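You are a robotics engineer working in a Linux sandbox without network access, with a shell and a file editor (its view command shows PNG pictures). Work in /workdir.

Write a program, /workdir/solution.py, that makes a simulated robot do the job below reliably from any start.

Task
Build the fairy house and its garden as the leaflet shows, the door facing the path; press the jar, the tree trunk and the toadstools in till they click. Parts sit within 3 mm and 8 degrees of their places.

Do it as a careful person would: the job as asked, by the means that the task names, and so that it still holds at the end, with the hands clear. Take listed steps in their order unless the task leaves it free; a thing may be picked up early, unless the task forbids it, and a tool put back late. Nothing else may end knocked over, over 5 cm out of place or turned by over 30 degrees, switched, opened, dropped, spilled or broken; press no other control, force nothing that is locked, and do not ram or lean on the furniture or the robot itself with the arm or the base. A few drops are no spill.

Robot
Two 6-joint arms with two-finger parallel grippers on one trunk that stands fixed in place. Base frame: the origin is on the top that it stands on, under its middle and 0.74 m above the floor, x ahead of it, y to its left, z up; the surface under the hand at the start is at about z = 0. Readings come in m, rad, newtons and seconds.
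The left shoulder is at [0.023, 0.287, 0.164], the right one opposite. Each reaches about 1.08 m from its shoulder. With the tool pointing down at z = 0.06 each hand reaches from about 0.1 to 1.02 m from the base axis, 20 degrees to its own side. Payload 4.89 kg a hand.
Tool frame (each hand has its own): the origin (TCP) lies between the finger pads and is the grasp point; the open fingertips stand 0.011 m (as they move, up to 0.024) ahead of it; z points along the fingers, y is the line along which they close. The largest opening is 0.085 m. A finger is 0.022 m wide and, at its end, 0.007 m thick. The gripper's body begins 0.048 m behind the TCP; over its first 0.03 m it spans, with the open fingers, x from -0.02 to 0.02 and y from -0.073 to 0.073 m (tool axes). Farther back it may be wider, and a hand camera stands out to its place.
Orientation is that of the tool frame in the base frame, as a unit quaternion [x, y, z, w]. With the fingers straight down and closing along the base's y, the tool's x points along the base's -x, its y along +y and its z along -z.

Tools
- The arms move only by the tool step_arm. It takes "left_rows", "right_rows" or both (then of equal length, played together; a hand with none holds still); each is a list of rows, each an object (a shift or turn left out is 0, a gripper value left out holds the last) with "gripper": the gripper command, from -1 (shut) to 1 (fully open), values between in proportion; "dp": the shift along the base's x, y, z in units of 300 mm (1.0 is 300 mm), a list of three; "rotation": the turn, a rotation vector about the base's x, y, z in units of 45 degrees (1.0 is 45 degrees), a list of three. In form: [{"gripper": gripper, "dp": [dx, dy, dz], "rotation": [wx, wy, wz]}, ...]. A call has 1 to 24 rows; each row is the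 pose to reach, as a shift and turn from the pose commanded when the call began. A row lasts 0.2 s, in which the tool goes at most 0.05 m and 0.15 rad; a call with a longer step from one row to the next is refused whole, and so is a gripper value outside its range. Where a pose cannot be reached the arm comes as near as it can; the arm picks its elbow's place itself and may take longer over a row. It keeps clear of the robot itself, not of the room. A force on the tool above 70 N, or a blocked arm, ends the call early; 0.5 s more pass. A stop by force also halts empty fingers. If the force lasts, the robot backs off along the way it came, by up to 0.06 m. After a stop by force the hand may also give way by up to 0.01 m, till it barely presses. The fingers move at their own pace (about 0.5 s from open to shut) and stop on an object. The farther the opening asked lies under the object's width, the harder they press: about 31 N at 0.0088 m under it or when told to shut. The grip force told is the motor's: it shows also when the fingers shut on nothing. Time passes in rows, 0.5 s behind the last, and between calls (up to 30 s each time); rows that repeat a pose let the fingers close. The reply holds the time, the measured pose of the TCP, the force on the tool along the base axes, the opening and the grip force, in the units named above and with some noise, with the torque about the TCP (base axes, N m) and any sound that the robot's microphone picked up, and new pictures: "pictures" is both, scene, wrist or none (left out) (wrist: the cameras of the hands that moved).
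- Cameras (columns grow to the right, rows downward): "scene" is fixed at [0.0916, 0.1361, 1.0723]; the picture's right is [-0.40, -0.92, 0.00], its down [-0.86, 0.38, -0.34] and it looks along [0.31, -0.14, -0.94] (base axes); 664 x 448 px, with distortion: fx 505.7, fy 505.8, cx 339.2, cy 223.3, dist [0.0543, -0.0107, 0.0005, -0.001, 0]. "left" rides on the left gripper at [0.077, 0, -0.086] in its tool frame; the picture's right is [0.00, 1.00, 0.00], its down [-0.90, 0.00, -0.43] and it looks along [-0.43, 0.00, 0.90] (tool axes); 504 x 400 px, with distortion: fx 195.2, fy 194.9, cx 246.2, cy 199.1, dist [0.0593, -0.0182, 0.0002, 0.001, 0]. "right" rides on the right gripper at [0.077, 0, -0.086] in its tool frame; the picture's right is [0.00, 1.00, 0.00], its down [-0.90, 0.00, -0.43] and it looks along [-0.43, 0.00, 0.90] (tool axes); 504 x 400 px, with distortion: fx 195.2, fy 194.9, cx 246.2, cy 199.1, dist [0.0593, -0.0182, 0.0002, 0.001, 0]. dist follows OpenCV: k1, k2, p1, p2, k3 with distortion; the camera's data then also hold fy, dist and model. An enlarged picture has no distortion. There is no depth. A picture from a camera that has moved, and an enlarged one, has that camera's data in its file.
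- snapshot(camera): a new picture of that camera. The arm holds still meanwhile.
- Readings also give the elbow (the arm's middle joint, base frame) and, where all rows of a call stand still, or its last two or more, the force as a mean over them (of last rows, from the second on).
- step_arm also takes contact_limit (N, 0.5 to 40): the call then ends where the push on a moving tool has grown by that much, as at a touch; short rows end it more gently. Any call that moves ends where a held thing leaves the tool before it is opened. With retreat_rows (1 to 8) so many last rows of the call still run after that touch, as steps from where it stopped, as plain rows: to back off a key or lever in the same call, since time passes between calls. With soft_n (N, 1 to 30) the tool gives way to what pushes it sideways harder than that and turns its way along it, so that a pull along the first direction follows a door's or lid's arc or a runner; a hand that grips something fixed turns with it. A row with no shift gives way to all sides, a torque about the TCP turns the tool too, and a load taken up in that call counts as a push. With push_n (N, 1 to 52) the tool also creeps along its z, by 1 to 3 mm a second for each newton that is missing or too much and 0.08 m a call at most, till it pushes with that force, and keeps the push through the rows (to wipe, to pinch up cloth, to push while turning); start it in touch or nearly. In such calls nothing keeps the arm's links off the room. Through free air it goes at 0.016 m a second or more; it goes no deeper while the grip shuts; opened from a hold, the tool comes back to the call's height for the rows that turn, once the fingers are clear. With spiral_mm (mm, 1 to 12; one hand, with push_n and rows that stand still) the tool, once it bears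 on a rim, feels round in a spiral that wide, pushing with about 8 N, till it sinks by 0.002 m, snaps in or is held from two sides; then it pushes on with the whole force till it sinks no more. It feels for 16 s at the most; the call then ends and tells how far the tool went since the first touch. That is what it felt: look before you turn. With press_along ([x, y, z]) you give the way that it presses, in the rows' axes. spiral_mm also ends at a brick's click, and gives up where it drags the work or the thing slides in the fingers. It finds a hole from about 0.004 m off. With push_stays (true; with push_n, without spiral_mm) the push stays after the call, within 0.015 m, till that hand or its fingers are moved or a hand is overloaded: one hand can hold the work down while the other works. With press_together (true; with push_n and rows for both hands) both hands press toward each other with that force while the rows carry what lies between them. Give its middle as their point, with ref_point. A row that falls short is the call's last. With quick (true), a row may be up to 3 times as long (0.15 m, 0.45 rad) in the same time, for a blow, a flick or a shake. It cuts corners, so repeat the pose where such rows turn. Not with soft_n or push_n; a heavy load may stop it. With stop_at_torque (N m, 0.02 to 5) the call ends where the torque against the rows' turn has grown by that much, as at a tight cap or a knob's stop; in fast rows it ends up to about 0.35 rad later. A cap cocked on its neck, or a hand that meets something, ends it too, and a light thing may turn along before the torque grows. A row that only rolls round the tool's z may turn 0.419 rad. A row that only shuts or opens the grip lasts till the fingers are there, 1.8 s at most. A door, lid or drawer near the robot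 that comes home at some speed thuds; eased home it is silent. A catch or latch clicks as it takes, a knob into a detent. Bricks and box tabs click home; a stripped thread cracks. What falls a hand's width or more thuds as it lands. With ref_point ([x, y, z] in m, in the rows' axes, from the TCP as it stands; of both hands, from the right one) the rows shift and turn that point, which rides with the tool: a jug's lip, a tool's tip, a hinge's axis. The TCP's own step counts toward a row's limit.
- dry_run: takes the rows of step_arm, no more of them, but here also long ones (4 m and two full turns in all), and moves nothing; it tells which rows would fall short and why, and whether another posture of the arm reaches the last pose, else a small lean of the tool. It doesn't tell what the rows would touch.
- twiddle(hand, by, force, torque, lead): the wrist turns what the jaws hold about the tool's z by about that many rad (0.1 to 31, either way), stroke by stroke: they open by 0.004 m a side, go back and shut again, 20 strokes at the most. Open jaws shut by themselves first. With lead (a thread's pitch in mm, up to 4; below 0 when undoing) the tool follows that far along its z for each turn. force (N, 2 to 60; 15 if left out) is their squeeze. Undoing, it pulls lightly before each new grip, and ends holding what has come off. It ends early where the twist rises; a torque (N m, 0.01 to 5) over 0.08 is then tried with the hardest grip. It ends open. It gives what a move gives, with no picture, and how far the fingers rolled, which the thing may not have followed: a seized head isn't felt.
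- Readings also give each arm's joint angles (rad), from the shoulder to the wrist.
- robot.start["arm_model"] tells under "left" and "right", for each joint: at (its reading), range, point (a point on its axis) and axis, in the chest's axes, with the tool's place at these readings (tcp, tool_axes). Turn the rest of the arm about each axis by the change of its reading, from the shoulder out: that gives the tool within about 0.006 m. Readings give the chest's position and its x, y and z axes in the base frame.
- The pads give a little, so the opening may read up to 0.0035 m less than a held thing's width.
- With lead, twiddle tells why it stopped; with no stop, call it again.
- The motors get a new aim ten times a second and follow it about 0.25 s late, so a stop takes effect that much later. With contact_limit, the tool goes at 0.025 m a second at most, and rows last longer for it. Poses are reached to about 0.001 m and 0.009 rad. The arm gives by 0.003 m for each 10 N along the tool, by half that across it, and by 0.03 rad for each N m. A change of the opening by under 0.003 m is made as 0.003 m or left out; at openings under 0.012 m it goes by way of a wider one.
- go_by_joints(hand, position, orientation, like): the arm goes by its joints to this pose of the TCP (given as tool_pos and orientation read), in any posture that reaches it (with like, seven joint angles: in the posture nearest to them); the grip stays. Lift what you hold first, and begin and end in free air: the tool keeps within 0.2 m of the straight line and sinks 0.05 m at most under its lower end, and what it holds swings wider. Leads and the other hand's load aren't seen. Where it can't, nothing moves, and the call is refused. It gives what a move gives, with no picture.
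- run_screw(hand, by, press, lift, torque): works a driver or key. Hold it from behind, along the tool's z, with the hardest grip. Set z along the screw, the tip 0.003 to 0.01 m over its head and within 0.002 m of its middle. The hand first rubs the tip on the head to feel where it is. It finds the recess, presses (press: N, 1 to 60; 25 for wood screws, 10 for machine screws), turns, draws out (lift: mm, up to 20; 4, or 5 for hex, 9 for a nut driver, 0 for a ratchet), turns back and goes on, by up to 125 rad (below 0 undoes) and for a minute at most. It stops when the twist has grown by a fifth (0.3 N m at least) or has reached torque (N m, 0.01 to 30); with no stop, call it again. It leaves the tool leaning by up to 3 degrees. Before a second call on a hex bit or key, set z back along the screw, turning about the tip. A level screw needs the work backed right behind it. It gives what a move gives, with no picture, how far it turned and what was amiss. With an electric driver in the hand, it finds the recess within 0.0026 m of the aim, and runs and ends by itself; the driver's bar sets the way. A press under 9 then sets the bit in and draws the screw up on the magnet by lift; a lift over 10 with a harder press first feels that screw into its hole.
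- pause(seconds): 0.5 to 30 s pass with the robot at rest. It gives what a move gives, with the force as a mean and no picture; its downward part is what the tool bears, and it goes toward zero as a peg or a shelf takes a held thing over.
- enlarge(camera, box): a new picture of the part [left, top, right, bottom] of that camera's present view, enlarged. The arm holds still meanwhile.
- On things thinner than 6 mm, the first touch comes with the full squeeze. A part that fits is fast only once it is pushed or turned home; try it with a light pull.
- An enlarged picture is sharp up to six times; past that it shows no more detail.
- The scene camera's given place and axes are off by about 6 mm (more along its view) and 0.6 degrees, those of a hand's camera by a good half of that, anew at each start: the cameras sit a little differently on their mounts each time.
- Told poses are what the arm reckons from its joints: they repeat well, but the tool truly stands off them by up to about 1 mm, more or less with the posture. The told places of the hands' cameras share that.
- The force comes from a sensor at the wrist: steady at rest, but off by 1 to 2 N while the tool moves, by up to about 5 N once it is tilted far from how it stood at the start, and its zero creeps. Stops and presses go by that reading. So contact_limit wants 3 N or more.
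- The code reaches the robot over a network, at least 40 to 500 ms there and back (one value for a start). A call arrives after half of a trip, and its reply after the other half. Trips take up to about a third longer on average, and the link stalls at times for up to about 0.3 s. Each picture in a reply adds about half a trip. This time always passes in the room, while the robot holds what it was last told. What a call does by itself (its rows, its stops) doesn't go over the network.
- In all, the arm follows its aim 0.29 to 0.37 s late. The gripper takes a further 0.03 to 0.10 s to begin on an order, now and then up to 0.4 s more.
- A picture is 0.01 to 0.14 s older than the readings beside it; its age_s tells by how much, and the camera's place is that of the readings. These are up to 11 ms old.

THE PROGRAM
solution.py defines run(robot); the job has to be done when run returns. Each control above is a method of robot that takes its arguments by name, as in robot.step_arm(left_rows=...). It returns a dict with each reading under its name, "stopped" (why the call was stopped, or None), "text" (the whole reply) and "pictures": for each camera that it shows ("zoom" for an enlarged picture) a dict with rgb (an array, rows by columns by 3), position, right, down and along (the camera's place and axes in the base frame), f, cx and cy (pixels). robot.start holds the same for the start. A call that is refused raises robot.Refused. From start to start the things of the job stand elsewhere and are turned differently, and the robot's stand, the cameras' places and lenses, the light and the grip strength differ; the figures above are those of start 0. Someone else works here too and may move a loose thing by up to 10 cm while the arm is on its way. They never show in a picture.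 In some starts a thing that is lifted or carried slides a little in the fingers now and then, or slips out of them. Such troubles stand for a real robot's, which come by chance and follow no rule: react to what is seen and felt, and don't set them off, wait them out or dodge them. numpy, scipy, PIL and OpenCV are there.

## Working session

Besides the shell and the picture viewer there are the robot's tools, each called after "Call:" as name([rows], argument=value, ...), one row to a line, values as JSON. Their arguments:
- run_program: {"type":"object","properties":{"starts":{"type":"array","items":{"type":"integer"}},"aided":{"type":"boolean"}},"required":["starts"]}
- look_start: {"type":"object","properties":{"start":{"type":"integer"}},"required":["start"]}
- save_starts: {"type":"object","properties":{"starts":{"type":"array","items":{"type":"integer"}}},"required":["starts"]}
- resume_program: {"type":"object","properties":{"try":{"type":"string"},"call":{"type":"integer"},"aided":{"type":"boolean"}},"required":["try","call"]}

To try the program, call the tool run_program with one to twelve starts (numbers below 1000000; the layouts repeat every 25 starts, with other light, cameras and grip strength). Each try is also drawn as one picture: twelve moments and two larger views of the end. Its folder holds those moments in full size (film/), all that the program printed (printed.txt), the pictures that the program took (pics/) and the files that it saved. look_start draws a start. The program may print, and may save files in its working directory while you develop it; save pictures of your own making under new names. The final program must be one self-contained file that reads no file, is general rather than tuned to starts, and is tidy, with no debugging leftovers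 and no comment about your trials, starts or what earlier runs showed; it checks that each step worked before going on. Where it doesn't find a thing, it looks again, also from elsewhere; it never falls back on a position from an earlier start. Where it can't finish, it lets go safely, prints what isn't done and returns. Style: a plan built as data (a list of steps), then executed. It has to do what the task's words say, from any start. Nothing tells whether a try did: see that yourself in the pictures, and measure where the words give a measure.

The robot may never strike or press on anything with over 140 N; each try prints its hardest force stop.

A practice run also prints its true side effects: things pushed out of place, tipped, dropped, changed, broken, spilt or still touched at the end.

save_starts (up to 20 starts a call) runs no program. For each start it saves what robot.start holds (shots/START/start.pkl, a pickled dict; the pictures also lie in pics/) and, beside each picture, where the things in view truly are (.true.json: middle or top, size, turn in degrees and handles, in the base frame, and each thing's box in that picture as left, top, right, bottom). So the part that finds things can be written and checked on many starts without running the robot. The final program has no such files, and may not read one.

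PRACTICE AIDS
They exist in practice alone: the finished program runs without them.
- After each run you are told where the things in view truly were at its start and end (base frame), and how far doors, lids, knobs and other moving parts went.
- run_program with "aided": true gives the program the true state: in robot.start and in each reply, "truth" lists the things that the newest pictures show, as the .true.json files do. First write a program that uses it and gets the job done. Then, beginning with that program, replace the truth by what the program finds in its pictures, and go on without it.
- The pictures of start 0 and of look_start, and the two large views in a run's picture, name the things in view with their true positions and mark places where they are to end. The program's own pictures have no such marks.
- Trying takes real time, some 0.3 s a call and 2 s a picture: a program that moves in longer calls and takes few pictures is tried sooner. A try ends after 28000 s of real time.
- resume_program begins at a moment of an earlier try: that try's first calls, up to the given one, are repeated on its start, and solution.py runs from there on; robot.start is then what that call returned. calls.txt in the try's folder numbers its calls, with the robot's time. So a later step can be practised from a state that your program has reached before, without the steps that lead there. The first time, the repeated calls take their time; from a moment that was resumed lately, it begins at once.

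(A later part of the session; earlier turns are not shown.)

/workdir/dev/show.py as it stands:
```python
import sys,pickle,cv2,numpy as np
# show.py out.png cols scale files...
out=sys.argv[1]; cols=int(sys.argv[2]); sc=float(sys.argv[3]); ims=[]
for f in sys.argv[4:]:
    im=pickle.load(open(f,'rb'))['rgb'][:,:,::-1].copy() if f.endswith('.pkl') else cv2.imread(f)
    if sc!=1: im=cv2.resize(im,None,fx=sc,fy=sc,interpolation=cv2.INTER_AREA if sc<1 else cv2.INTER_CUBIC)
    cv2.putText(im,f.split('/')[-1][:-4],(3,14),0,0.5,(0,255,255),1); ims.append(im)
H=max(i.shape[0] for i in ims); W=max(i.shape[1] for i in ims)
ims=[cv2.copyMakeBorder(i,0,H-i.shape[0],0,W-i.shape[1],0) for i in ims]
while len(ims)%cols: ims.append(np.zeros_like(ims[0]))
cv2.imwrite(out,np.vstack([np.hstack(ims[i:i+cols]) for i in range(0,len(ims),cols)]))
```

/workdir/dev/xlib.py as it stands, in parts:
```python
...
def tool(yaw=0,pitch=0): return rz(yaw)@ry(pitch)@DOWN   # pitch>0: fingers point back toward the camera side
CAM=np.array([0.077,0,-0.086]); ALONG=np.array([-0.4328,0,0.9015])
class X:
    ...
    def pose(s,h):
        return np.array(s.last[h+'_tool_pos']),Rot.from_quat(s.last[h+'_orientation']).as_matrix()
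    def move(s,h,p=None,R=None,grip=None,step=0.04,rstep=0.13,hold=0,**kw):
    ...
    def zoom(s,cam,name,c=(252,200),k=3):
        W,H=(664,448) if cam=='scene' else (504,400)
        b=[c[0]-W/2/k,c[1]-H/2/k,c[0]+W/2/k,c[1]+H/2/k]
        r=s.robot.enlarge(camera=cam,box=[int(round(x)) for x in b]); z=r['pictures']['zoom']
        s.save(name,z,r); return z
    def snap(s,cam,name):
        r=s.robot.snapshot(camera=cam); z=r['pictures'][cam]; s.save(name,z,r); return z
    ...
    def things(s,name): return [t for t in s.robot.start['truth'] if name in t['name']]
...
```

View /workdir/dev/a.png

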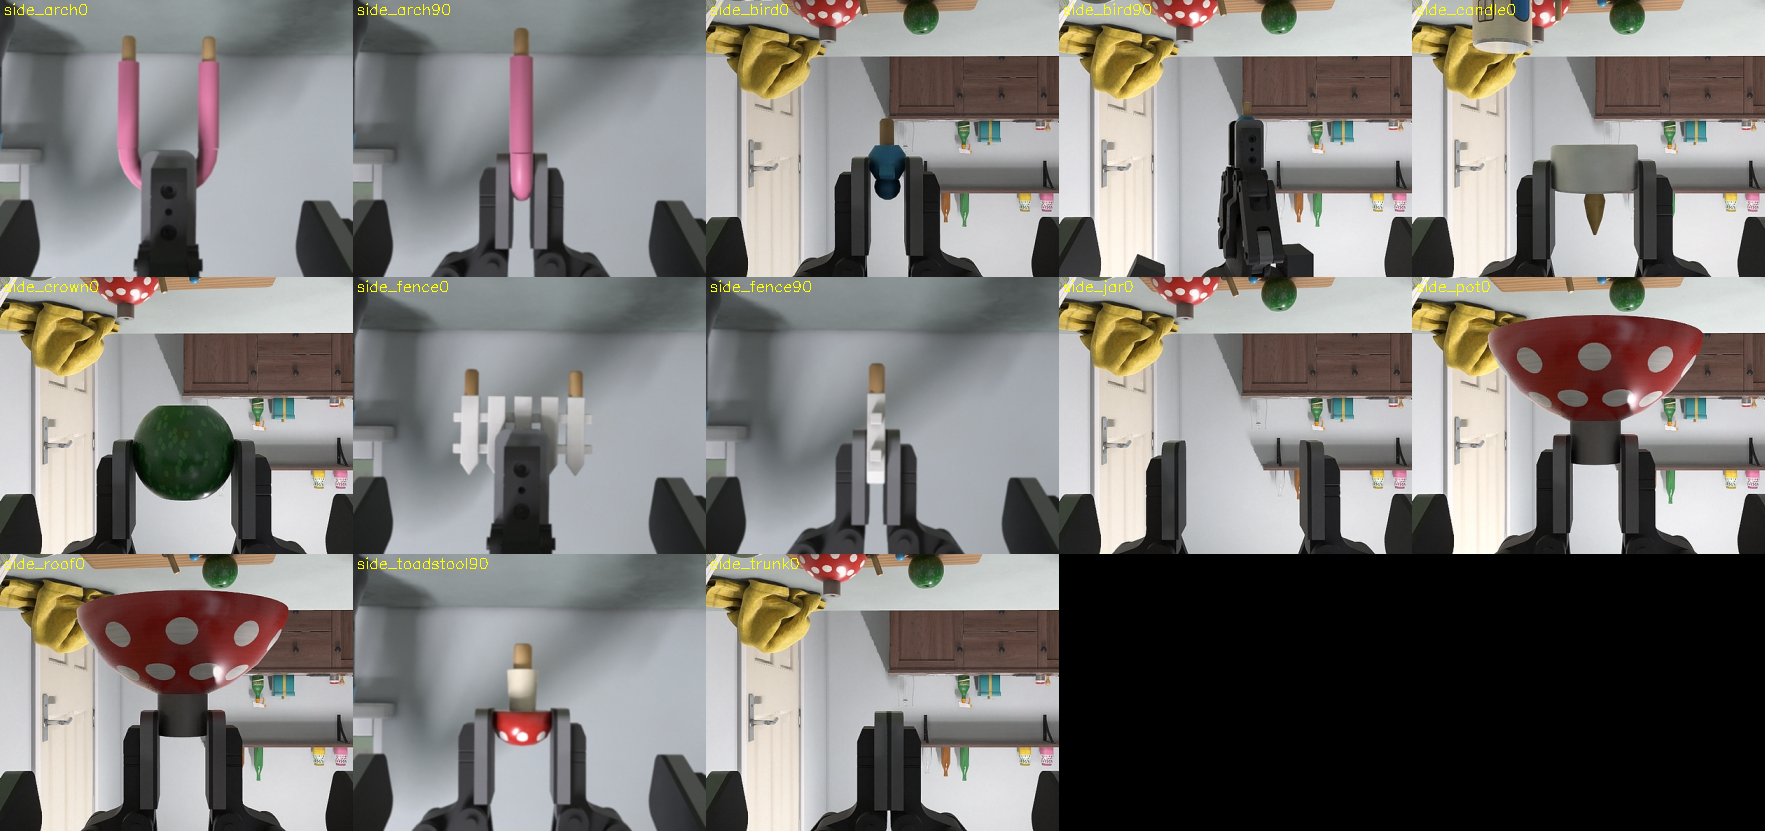

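View /workdir/dev/b.png

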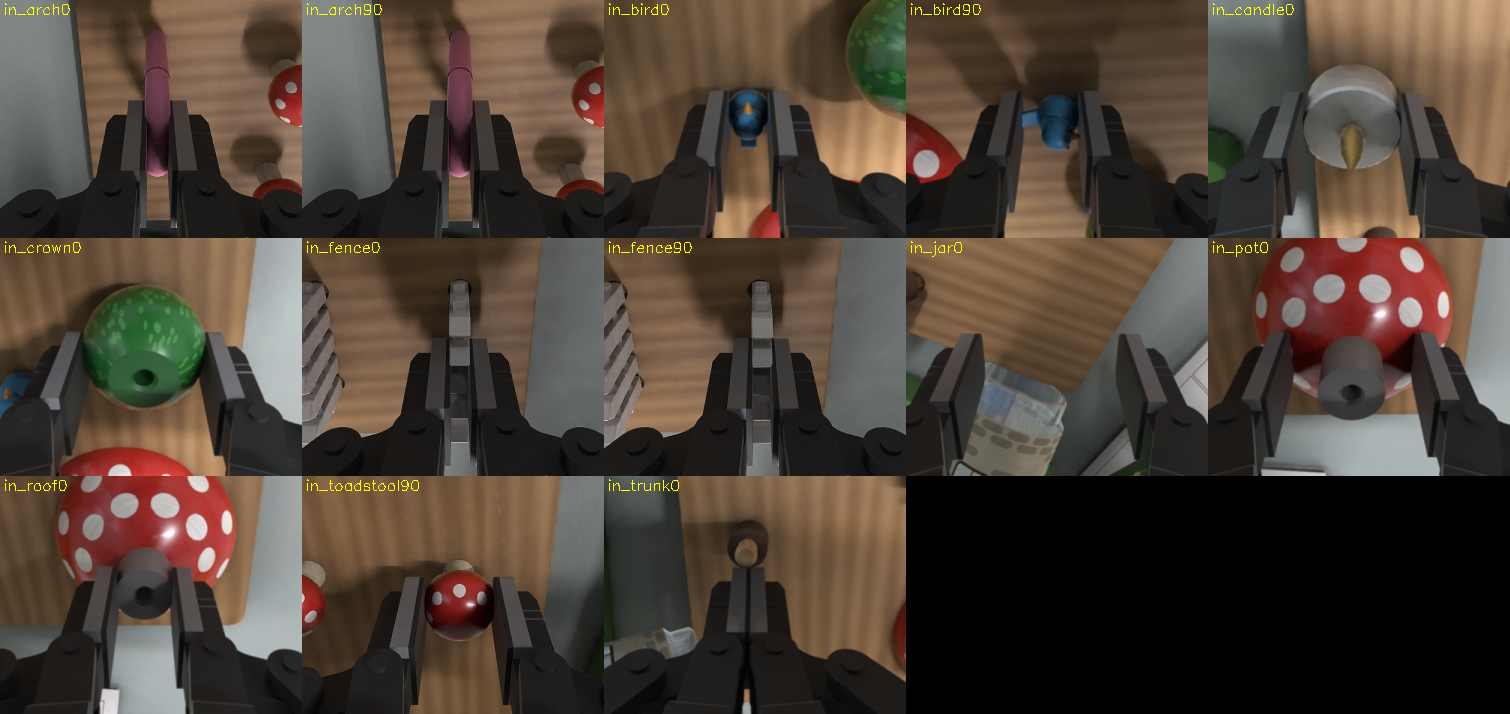

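View /workdir/runs/006_start5/film.png

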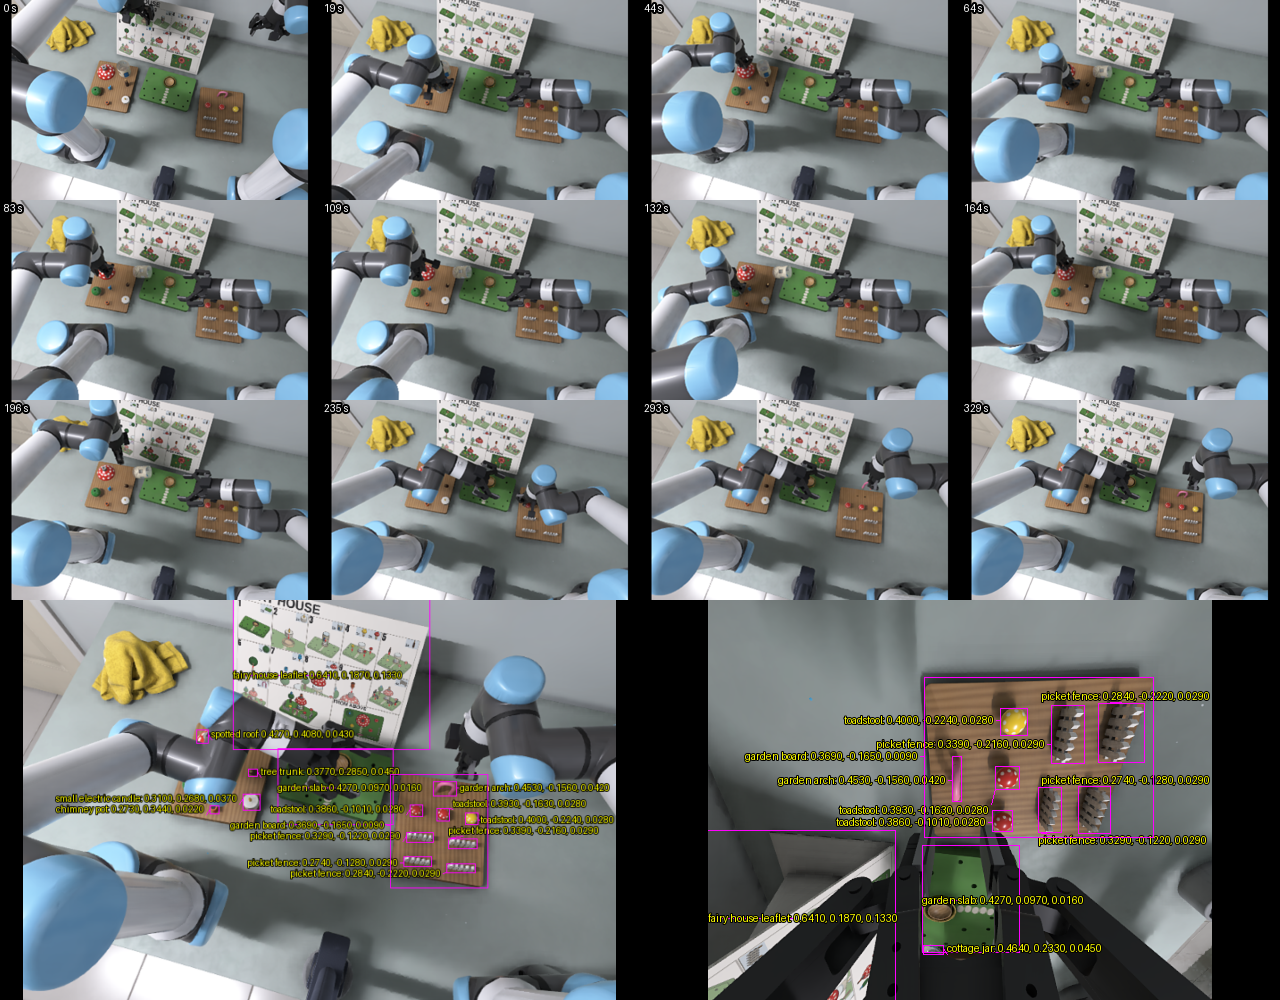

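```bash
cd /workdir; cat > dev/rect.py <<'E'
import pickle,cv2,numpy as np,sys
from scipy.spatial.transform import Rotation as Rot
def rect(f,h,k=8,yr=(-35,35),zr=(-5,75)):
    z=pickle.load(open(f,'rb')); r=z['reading']
    p=np.array(r[h+'_tool_pos'])
    a,b=np.meshgrid(np.arange(yr[0]*k,yr[1]*k)/k/1000,np.arange(zr[0]*k,zr[1]*k)/k/1000)
    P=p+a[...,None]*np.array([1,0,0])+b[...,None]*np.array([0,0,-1])
    d=P-z['position']; w=d@z['along']
    u=(d@z['right'])/w*z['f']+z['cx']; v=(d@z['down'])/w*z['f']+z['cy']
    im=cv2.remap(z['rgb'][:,:,::-1].copy(),u.astype('f4'),v.astype('f4'),cv2.INTER_CUBIC)
    im=(255*(im/255.)**0.6).astype('u1')
    for m in range(yr[0],yr[1],5):
        x=(m-yr[0])*k; im[::3,x]=(0,255,255) if m%10==0 else (255,255,0)
        if m%10==0: cv2.putText(im,str(m),(x+2,12),0,0.4,(0,0,255),1)
    for m in range(zr[0],zr[1],5):
        y=(m-zr[0])*k; im[y,::3]=(0,255,255) if m%10==0 else (255,255,0)
        if m%10==0: cv2.putText(im,str(m),(0,y-2),0,0.4,(0,0,255),1)
    return im
if __name__=='__main__':
    D='runs/006_start5/side_'
    a=np.hstack([rect(D+'toadstool90.pkl','right',8,(-20,20),(0,70)),rect(D+'fence0.pkl','right',8,(-35,35),(0,70)),rect(D+'fence90.pkl','right',8,(-10,15),(0,70)),rect(D+'arch0.pkl','right',8,(-30,30),(10,80))])
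    b=np.hstack([rect(D+'bird0.pkl','left',8,(-20,20),(0,80)),rect(D+'candle0.pkl','left',8,(-25,25),(-15,65)),rect(D+'crown0.pkl','left',8,(-25,25),(-15,65)),rect(D+'roof0.pkl','left',8,(-5,50),(0,80))])
    cv2.imwrite('dev/a.png',np.vstack([a,b]))
E
python3 dev/rect.py
```

```text
Traceback (most recent call last):
  File "/workdir/dev/rect.py", line 21, in <module>
    a=np.hstack([rect(D+'toadstool90.pkl','right',8,(-20,20),(0,70)),rect(D+'fence0.pkl','right',8,(-35,35),(0,70)),rect(D+'fence90.pkl','right',8,(-10,15),(0,70)),rect(D+'arch0.pkl','right',8,(-30,30),(10,80))])
                 ~~~~^^^^^^^^^^^^^^^^^^^^^^^^^^^^^^^^^^^^^^^^^^^^^^^
  File "/workdir/dev/rect.py", line 5, in rect
    p=np.array(r[h+'_tool_pos'])
               ~^^^^^^^^^^^^^^^
KeyError: 'right_tool_pos'
```

View /workdir/dev/a.png

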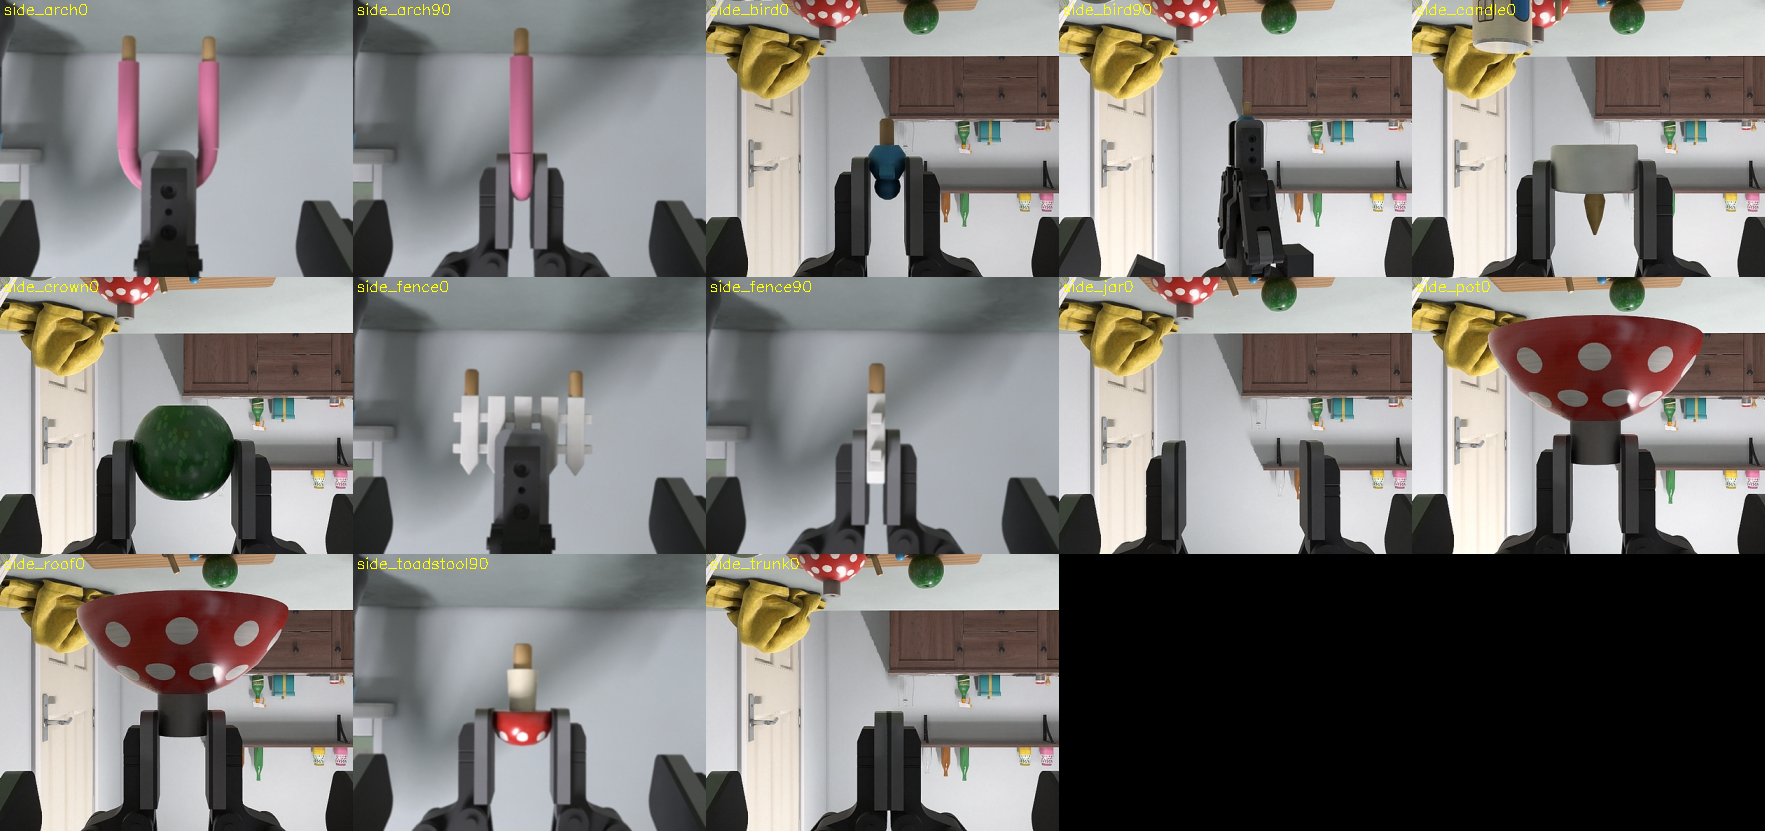

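```bash
cd /workdir; sed -i "s/r=z\['reading'\]/r=z['last']/" dev/rect.py; python3 dev/rect.py && python3 -c "
import pickle
z=pickle.load(open('runs/006_start5/side_bird0.pkl','rb')); print({k:(v if k!='truth' else len(v)) for k,v in z['reading'].items()})"
```

```text
{'stopped': None, 'text': '2.97 times; it has an f, cx and cy of its own', '2.97 times; it has an f, cx and cy of its own': '', 'truth': 16}
```

View /workdir/dev/a.png

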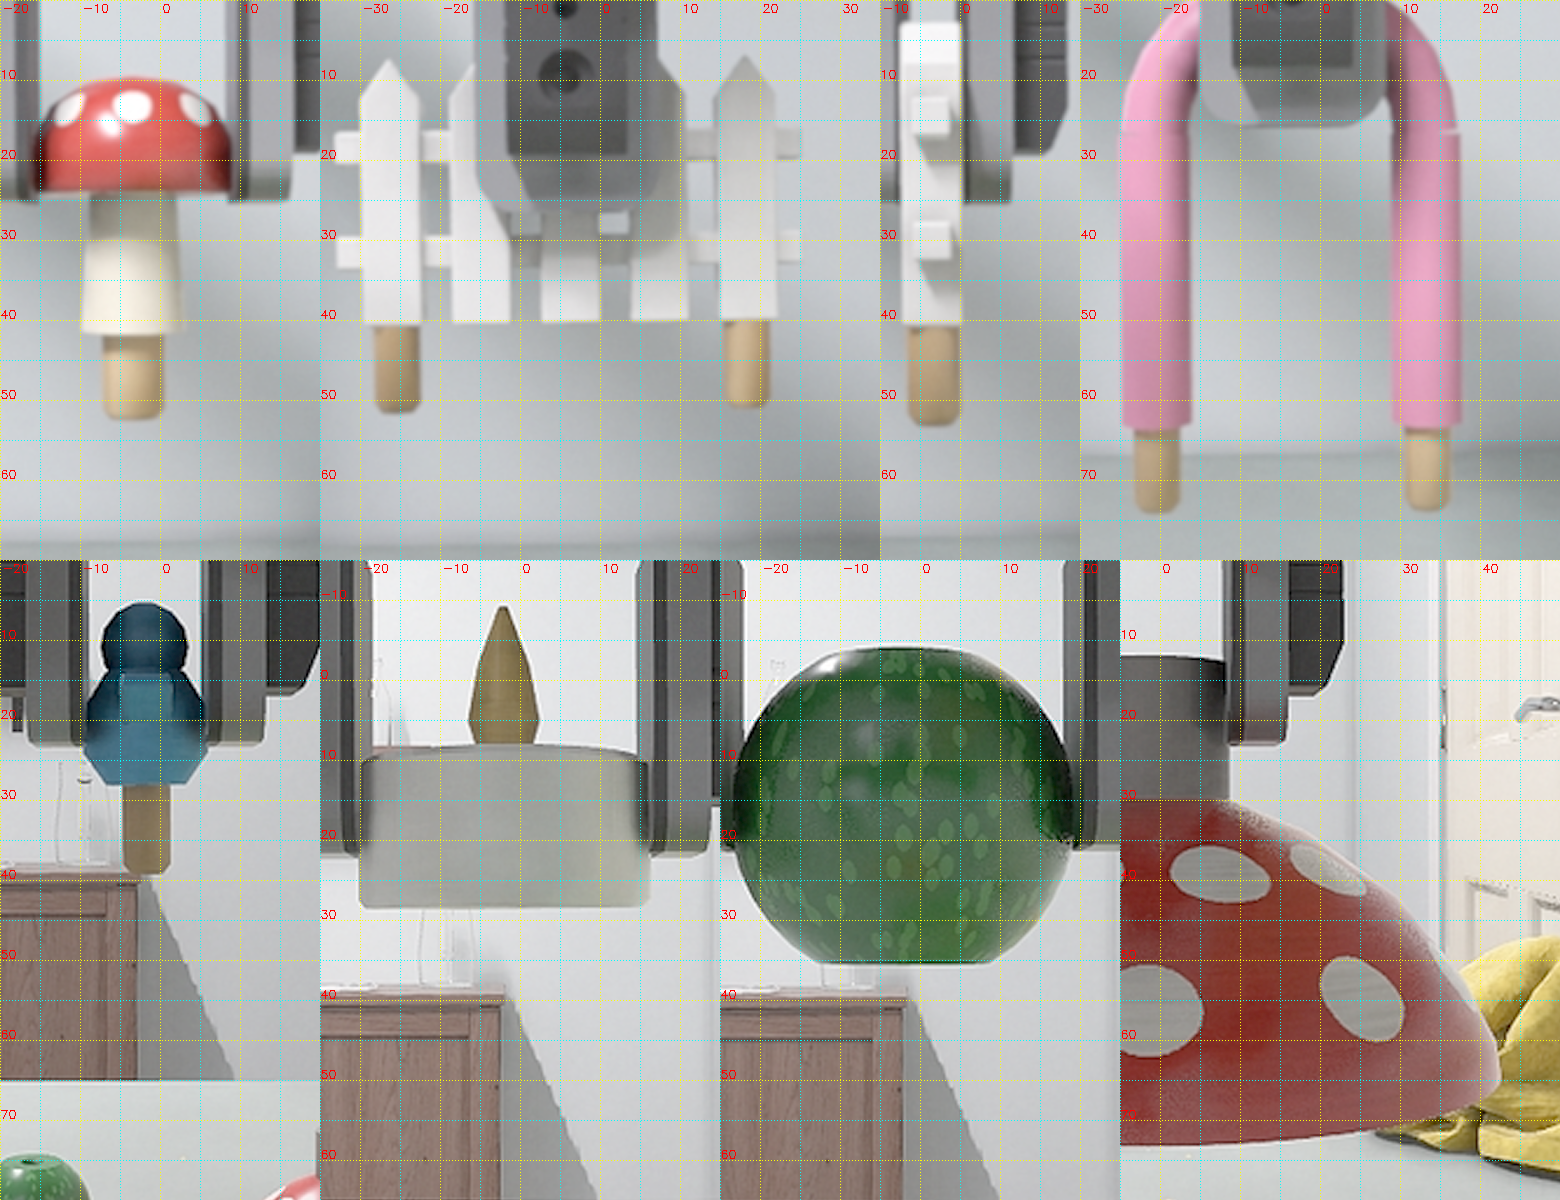

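```bash
cd /workdir; cat > dev/e3.py <<'E'
import time
def both(x,L,R):
    rows={}; n=1; D={}
    for h,(p,Q) in (('left',L),('right',R)):
        p0,R0=x.pose(h); d=np.array(p)-p0; w=Rot.from_matrix(Q@R0.T).as_rotvec(); D[h]=(d,w)
        n=int(max(n,np.ceil(np.linalg.norm(d)/0.048),np.ceil(np.linalg.norm(w)/0.145)))
    for h,(d,w) in D.items(): rows[h+'_rows']=[{'dp':list(d*(i+1)/n/0.3),'rotation':list(w*(i+1)/n/(np.pi/4))} for i in range(n)]
    x.last=x.robot.step_arm(**rows)
def run(robot):
    T=time.time(); x=X(robot)
    slab=np.array(x.things('slab')[0]['centre'])
    both(x,([slab[0]-0.03,slab[1]+0.24,0.33],tool()),([slab[0]-0.03,slab[1]-0.24,0.33],tool()))
    print('move',time.time()-T,x.last['t']);T=time.time()
    for h in ('left','right'):
        x.snap(h,'full_'+h); x.zoom(h,'sur_'+h,c=(252,135),k=2)
    print('4 pics',time.time()-T);T=time.time()
    for h,o,sg in (('left','right',1),('right','left',-1)):
        if h=='left': x.move(o,[0.35,-sg*0.42,0.3])
        else: x.move(o,[0.35,-sg*0.5,0.3],tool())
        for i,(yaw,pitch) in enumerate([(-sg*80,0),(0,12),(sg*80,0)]):
            R=tool(yaw,pitch); ray=np.array([0.077,0,0])*0+Rot.from_euler('y',-9,degrees=True).apply([0,0,1.])
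            p=slab-R@(CAM+ray*0.27)
            x.move(h,p,R,step=0.048,rstep=0.145)
            x.zoom(h,f'cal_{h}{i}',c=(246,141),k=2.2)
    print('cal',time.time()-T,x.last['t']);T=time.time()
    t0=x.last['t']; r=robot.pause(seconds=10); print('pause10',time.time()-T,r['t']-t0);T=time.time()
    print('end',time.time())
E
cat dev/xlib.py dev/e3.py > solution.py
```

```text
(no output)
```

Call:
run_program(starts=[0,2,4,7], aided=true)

```text
start 0: the program ran to its end; ended at 38 s after 20 calls; force stops 0; side effects: none; picture: runs/007_start0/film.png
truly, at the start (base frame, m): garden slab middle [0.428, 0.013, 0.016], turned -91.0 degrees; small electric candle middle [0.326, 0.21, 0.037], turned -3.0 degrees; spotted roof middle [0.413, 0.331, 0.043], turned 96.0 degrees; chimney pot middle [0.263, 0.373, 0.022], turned 119.0 degrees; tree crown middle [0.301, 0.331, 0.037], turned 96.0 degrees; little bird middle [0.337, 0.281, 0.024], turned -84.0 degrees; picket fence middle [0.262, -0.221, 0.029], turned -91.0 degrees; picket fence middle [0.26, -0.315, 0.029], turned -91.0 degrees; picket fence middle [0.317, -0.222, 0.029], turned -91.0 degrees; picket fence middle [0.315, -0.316, 0.029], turned -91.0 degrees; garden arch middle [0.436, -0.272, 0.042], turned -91.0 degrees; cottage jar middle [0.444, 0.233, 0.047], turned 136.0 degrees; tree trunk middle [0.378, 0.21, 0.043], turned 96.0 degrees; toadstool middle [0.307, -0.151, 0.01], turned 124.0 degrees; toadstool middle [0.505, -0.231, 0.01], turned -46.0 degrees; toadstool middle [0.375, -0.333, 0.028], turned 89.0 degrees
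truly, at the end (base frame, m): garden slab middle [0.428, 0.013, 0.016], turned -91.0 degrees; small electric candle middle [0.326, 0.21, 0.037], turned -3.0 degrees; spotted roof middle [0.413, 0.331, 0.043], turned 96.0 degrees; chimney pot middle [0.263, 0.373, 0.022], turned 119.0 degrees; tree crown middle [0.301, 0.331, 0.037], turned 96.0 degrees; little bird middle [0.337, 0.281, 0.024], turned -84.0 degrees; picket fence middle [0.262, -0.221, 0.029], turned -91.0 degrees; picket fence middle [0.26, -0.315, 0.029], turned -91.0 degrees; picket fence middle [0.317, -0.222, 0.029], turned -91.0 degrees; picket fence middle [0.315, -0.316, 0.029], turned -91.0 degrees; garden arch middle [0.436, -0.272, 0.042], turned -91.0 degrees; cottage jar middle [0.444, 0.233, 0.047], turned 136.0 degrees; tree trunk middle [0.378, 0.21, 0.043], turned 96.0 degrees; toadstool middle [0.307, -0.151, 0.01], turned 124.0 degrees; toadstool middle [0.505, -0.231, 0.01], turned -46.0 degrees; toadstool middle [0.375, -0.333, 0.028], turned 89.0 degrees
move 1.6686086654663086 1.8
4 pics 4.100515365600586
cal 28.13039469718933 27.2
pause10 7.869197845458984 10.8
end 1798331287.7714875

start 2: the program ran to its end; ended at 36 s after 20 calls; force stops 0; side effects: none; picture: runs/007_start2/film.png
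truly, at the start (base frame, m): garden slab middle [0.345, 0.0, 0.016], turned -90.0 degrees; small electric candle middle [0.266, 0.201, 0.037], turned 90.0 degrees; spotted roof middle [0.377, 0.312, 0.043], turned 90.0 degrees; chimney pot middle [0.22, 0.26, 0.022], turned 90.0 degrees; tree crown middle [0.265, 0.323, 0.037], turned 90.0 degrees; little bird middle [0.184, 0.451, 0.008], turned -130.0 degrees; picket fence middle [0.225, -0.218, 0.029], turned -90.0 degrees; picket fence middle [0.225, -0.312, 0.029], turned -90.0 degrees; picket fence middle [0.28, -0.218, 0.029], turned -90.0 degrees; picket fence middle [0.28, -0.312, 0.029], turned -90.0 degrees; garden arch middle [0.4, -0.265, 0.042], turned -90.0 degrees; cottage jar middle [0.458, 0.117, 0.039], turned -76.0 degrees; tree trunk middle [0.33, 0.195, 0.043], turned 90.0 degrees; toadstool middle [0.34, -0.203, 0.028], turned 90.0 degrees; toadstool middle [0.4, -0.144, 0.01], turned 132.0 degrees; toadstool middle [0.323, -0.405, 0.01], turned -144.0 degrees
truly, at the end (base frame, m): garden slab middle [0.345, 0.0, 0.016], turned -90.0 degrees; small electric candle middle [0.266, 0.201, 0.037], turned 90.0 degrees; spotted roof middle [0.377, 0.312, 0.043], turned 90.0 degrees; chimney pot middle [0.22, 0.26, 0.022], turned 90.0 degrees; tree crown middle [0.265, 0.323, 0.037], turned 90.0 degrees; little bird middle [0.184, 0.451, 0.008], turned -130.0 degrees; picket fence middle [0.225, -0.218, 0.029], turned -90.0 degrees; picket fence middle [0.225, -0.312, 0.029], turned -90.0 degrees; picket fence middle [0.28, -0.218, 0.029], turned -90.0 degrees; picket fence middle [0.28, -0.312, 0.029], turned -90.0 degrees; garden arch middle [0.4, -0.265, 0.042], turned -90.0 degrees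; cottage jar middle [0.458, 0.117, 0.039], turned -76.0 degrees; tree trunk middle [0.33, 0.195, 0.043], turned 90.0 degrees; toadstool middle [0.34, -0.203, 0.028], turned 90.0 degrees; toadstool middle [0.4, -0.144, 0.01], turned 132.0 degrees; toadstool middle [0.323, -0.405, 0.01], turned -144.0 degrees
move 2.019618034362793 2.2
4 pics 3.8514516353607178
cal 26.47300958633423 25.6
pause10 7.728134393692017 10.799999999999997
end 1798331285.2945251

start 4: the program ran to its end; ended at 39 s after 20 calls; force stops 0; side effects: none; picture: runs/007_start4/film.png
truly, at the start (base frame, m): garden slab middle [0.356, 0.038, 0.016], turned -95.0 degrees; small electric candle middle [0.281, 0.275, 0.037], turned -52.0 degrees; spotted roof middle [0.381, 0.38, 0.043], turned 94.0 degrees; chimney pot middle [0.228, 0.318, 0.022], turned 94.0 degrees; tree crown middle [0.269, 0.384, 0.037], turned 94.0 degrees; little bird middle [0.303, 0.333, 0.024], turned -86.0 degrees; picket fence middle [0.225, -0.168, 0.029], turned -90.0 degrees; picket fence middle [0.225, -0.262, 0.029], turned -90.0 degrees; picket fence middle [0.28, -0.168, 0.029], turned -90.0 degrees; picket fence middle [0.28, -0.262, 0.029], turned -90.0 degrees; garden arch middle [0.4, -0.215, 0.042], turned -90.0 degrees; cottage jar middle [0.441, 0.24, 0.047], turned -16.0 degrees; tree trunk middle [0.342, 0.26, 0.043], turned 94.0 degrees; toadstool middle [0.385, -0.349, 0.01], turned 107.0 degrees; toadstool middle [0.34, -0.215, 0.028], turned 90.0 degrees; toadstool middle [0.209, -0.352, 0.01], turned -95.0 degrees
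truly, at the end (base frame, m): garden slab middle [0.356, 0.038, 0.016], turned -95.0 degrees; small electric candle middle [0.281, 0.275, 0.037], turned -52.0 degrees; spotted roof middle [0.381, 0.38, 0.043], turned 94.0 degrees; chimney pot middle [0.228, 0.318, 0.022], turned 94.0 degrees; tree crown middle [0.269, 0.384, 0.037], turned 94.0 degrees; little bird middle [0.303, 0.333, 0.024], turned -86.0 degrees; picket fence middle [0.225, -0.168, 0.029], turned -90.0 degrees; picket fence middle [0.225, -0.262, 0.029], turned -90.0 degrees; picket fence middle [0.28, -0.168, 0.029], turned -90.0 degrees; picket fence middle [0.28, -0.262, 0.029], turned -90.0 degrees; garden arch middle [0.4, -0.215, 0.042], turned -90.0 degrees; cottage jar middle [0.441, 0.24, 0.047], turned -16.0 degrees; tree trunk middle [0.342, 0.26, 0.043], turned 94.0 degrees; toadstool middle [0.385, -0.349, 0.01], turned 107.0 degrees; toadstool middle [0.34, -0.215, 0.028], turned 90.0 degrees; toadstool middle [0.209, -0.352, 0.01], turned -95.0 degrees
move 1.696312665939331 1.8
4 pics 4.620398044586182
cal 28.493146419525146 27.9
pause10 7.74272084236145 11.0
end 1798331288.7997668

start 7: the program ran to its end; ended at 41 s after 20 calls; force stops 0; side effects: none; picture: runs/007_start7/film.png
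truly, at the start (base frame, m): garden slab middle [0.417, 0.137, 0.016], turned 95.0 degrees; small electric candle middle [0.25, 0.332, 0.037], turned -44.0 degrees; spotted roof middle [0.413, 0.445, 0.043], turned 92.0 degrees; chimney pot middle [0.33, 0.528, 0.015], turned -25.0 degrees; tree crown middle [0.301, 0.452, 0.037], turned 92.0 degrees; little bird middle [0.334, 0.4, 0.024], turned -88.0 degrees; picket fence middle [0.275, -0.068, 0.029], turned -90.0 degrees; picket fence middle [0.275, -0.162, 0.029], turned -90.0 degrees; picket fence middle [0.33, -0.068, 0.029], turned -90.0 degrees; picket fence middle [0.33, -0.162, 0.029], turned -90.0 degrees; garden arch middle [0.45, -0.115, 0.042], turned -90.0 degrees; cottage jar middle [0.446, 0.34, 0.047], turned 27.0 degrees; tree trunk middle [0.37, 0.326, 0.043], turned 92.0 degrees; toadstool middle [0.5, -0.178, 0.016], turned -12.0 degrees; toadstool middle [0.531, -0.087, 0.01], turned -77.0 degrees; toadstool middle [0.427, -0.267, 0.01], turned 31.0 degrees
truly, at the end (base frame, m): garden slab middle [0.417, 0.137, 0.016], turned 95.0 degrees; small electric candle middle [0.25, 0.332, 0.037], turned -44.0 degrees; spotted roof middle [0.413, 0.445, 0.043], turned 92.0 degrees; chimney pot middle [0.33, 0.528, 0.015], turned -25.0 degrees; tree crown middle [0.301, 0.452, 0.037], turned 92.0 degrees; little bird middle [0.334, 0.4, 0.024], turned -88.0 degrees; picket fence middle [0.275, -0.068, 0.029], turned -90.0 degrees; picket fence middle [0.275, -0.162, 0.029], turned -90.0 degrees; picket fence middle [0.33, -0.068, 0.029], turned -90.0 degrees; picket fence middle [0.33, -0.162, 0.029], turned -90.0 degrees; garden arch middle [0.45, -0.115, 0.042], turned -90.0 degrees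; cottage jar middle [0.446, 0.34, 0.047], turned 27.0 degrees; tree trunk middle [0.37, 0.326, 0.043], turned 92.0 degrees; toadstool middle [0.5, -0.178, 0.016], turned -12.0 degrees; toadstool middle [0.531, -0.087, 0.01], turned -77.0 degrees; toadstool middle [0.427, -0.267, 0.01], turned 31.0 degrees
move 2.091932535171509 2.5
4 pics 4.364437580108643
cal 29.906389474868774 30.1
pause10 7.914892196655273 11.199999999999996
end 1798331290.3571
```

```bash
ls /workdir/runs
```

```text
002_start1
004_start5
005_start5
006_start5
007_start0
007_start2
007_start4
007_start7
```

```bash
cd /workdir; python3 dev/show.py dev/a.png 4 0.9 $(for s in 0 2 4 7; do D=runs/007_start$s; echo $D/sur_right.pkl $D/sur_left.pkl; done) runs/007_start4/cal_left0.pkl runs/007_start4/cal_left1.pkl runs/007_start7/cal_right2.pkl runs/007_start7/full_left.pkl
```

```text
(no output)
```

View /workdir/dev/a.png

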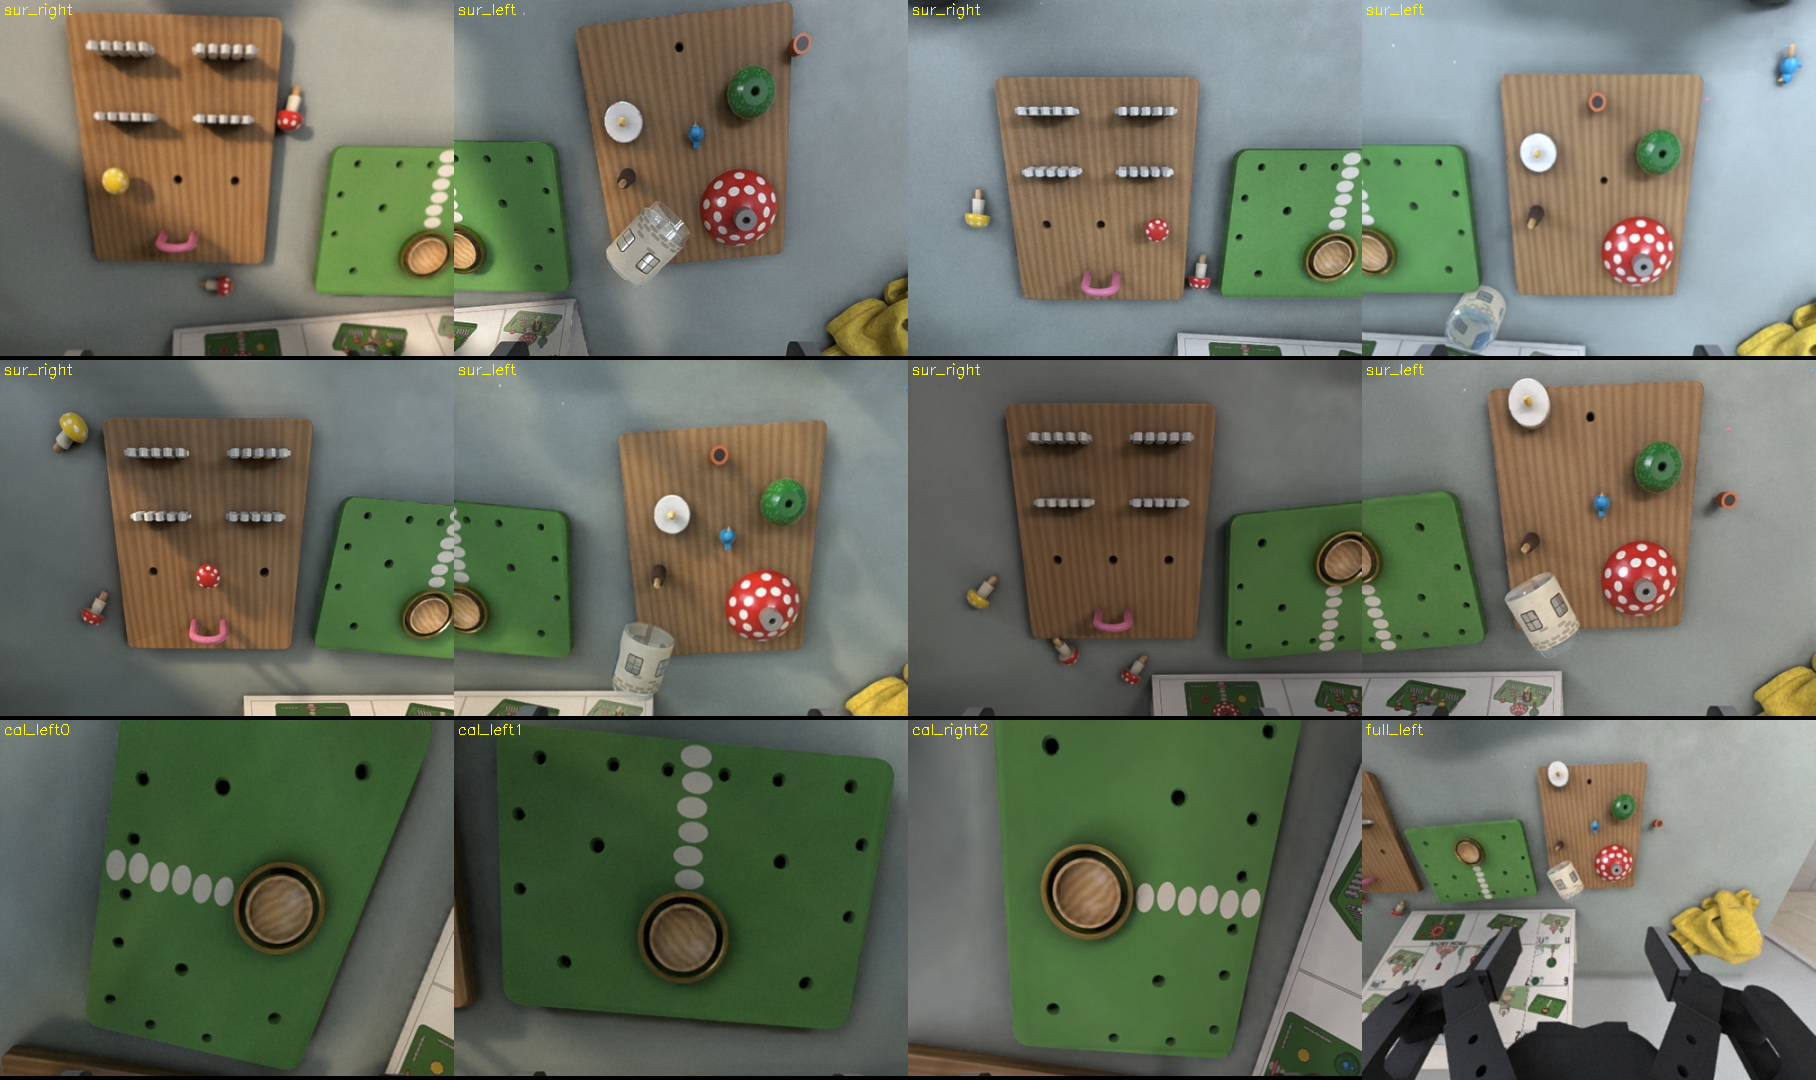

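```bash
cd /workdir; cat > dev/t1.py <<'E'
import pickle,cv2,numpy as np
def ortho(z,c,yaw,zz,k=4,W=130,H=95):
    a,b=np.meshgrid(np.arange(-W*k,W*k)/k/1000,-np.arange(-H*k,H*k)/k/1000)
    u=np.array([np.cos(yaw),np.sin(yaw),0]); v=np.array([-np.sin(yaw),np.cos(yaw),0])
    P=np.array([c[0],c[1],zz])+a[...,None]*u+b[...,None]*v
    d=P-z['position']; w=d@z['along']
    return cv2.remap(z['rgb'][:,:,::-1].copy(),((d@z['right'])/w*z['f']+z['cx']).astype('f4'),((d@z['down'])/w*z['f']+z['cy']).astype('f4'),cv2.INTER_CUBIC)
z=pickle.load(open('runs/005_start5/slab_top_z.pkl','rb'))
im=ortho(z,[0.427,0.097],np.radians(-92),0.02)
g=im[...,1].astype('f4'); m=(g<0.6*cv2.medianBlur(im[...,1].copy(),61)).astype('u1')
n,l,st,ce=cv2.connectedComponentsWithStats(m)
for s,c in zip(st,ce):
    if 200<s[4]<1500: print(np.round([c[0]/4-130,95-c[1]/4,2*np.sqrt(s[4]/np.pi)/4],1))
im=(255*(im/255.)**0.7).astype('u1')
z=pickle.load(open('runs/006_start5/in_fence0.pkl','rb'))
b=cv2.resize(z['rgb'][20:140,200:320,::-1],None,fx=3,fy=3,interpolation=cv2.INTER_CUBIC)
z=pickle.load(open('runs/005_start5/leaf4.pkl','rb'))
z=pickle.load(open('runs/005_start5/leaf2.pkl','rb'))
c=cv2.resize((255*(z['rgb'][0:80,360:440,::-1]/255.)**.6).astype('u1'),(360,400),interpolation=cv2.INTER_CUBIC)
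cv2.imwrite('dev/a.png',np.hstack([im,np.vstack([b,c])]))
E
python3 dev/t1.py
```

```text
[127.7  59.9   5.3]
[-121.2   54.9    8.9]
[-81.4  53.3   6.9]
[81.1 52.5  7.9]
[100.   46.2   5.9]
[-91.5  41.    6.5]
[35.3 31.9  4.4]
[-103.4    7.9    7.1]
[110.6   7.6   6.8]
[-54.5 -22.1   8.8]
[ 60.9 -22.2   8.1]
[-103.4  -36.     7.1]
[110.4 -36.5   6.7]
[-90.3 -67.9   7.2]
[-46.6 -68.    7. ]
[-13.7 -68.1   7.1]
[ 20.1 -68.2   7. ]
[ 53.  -68.3   6.8]
[ 97.  -68.6   6.6]
```

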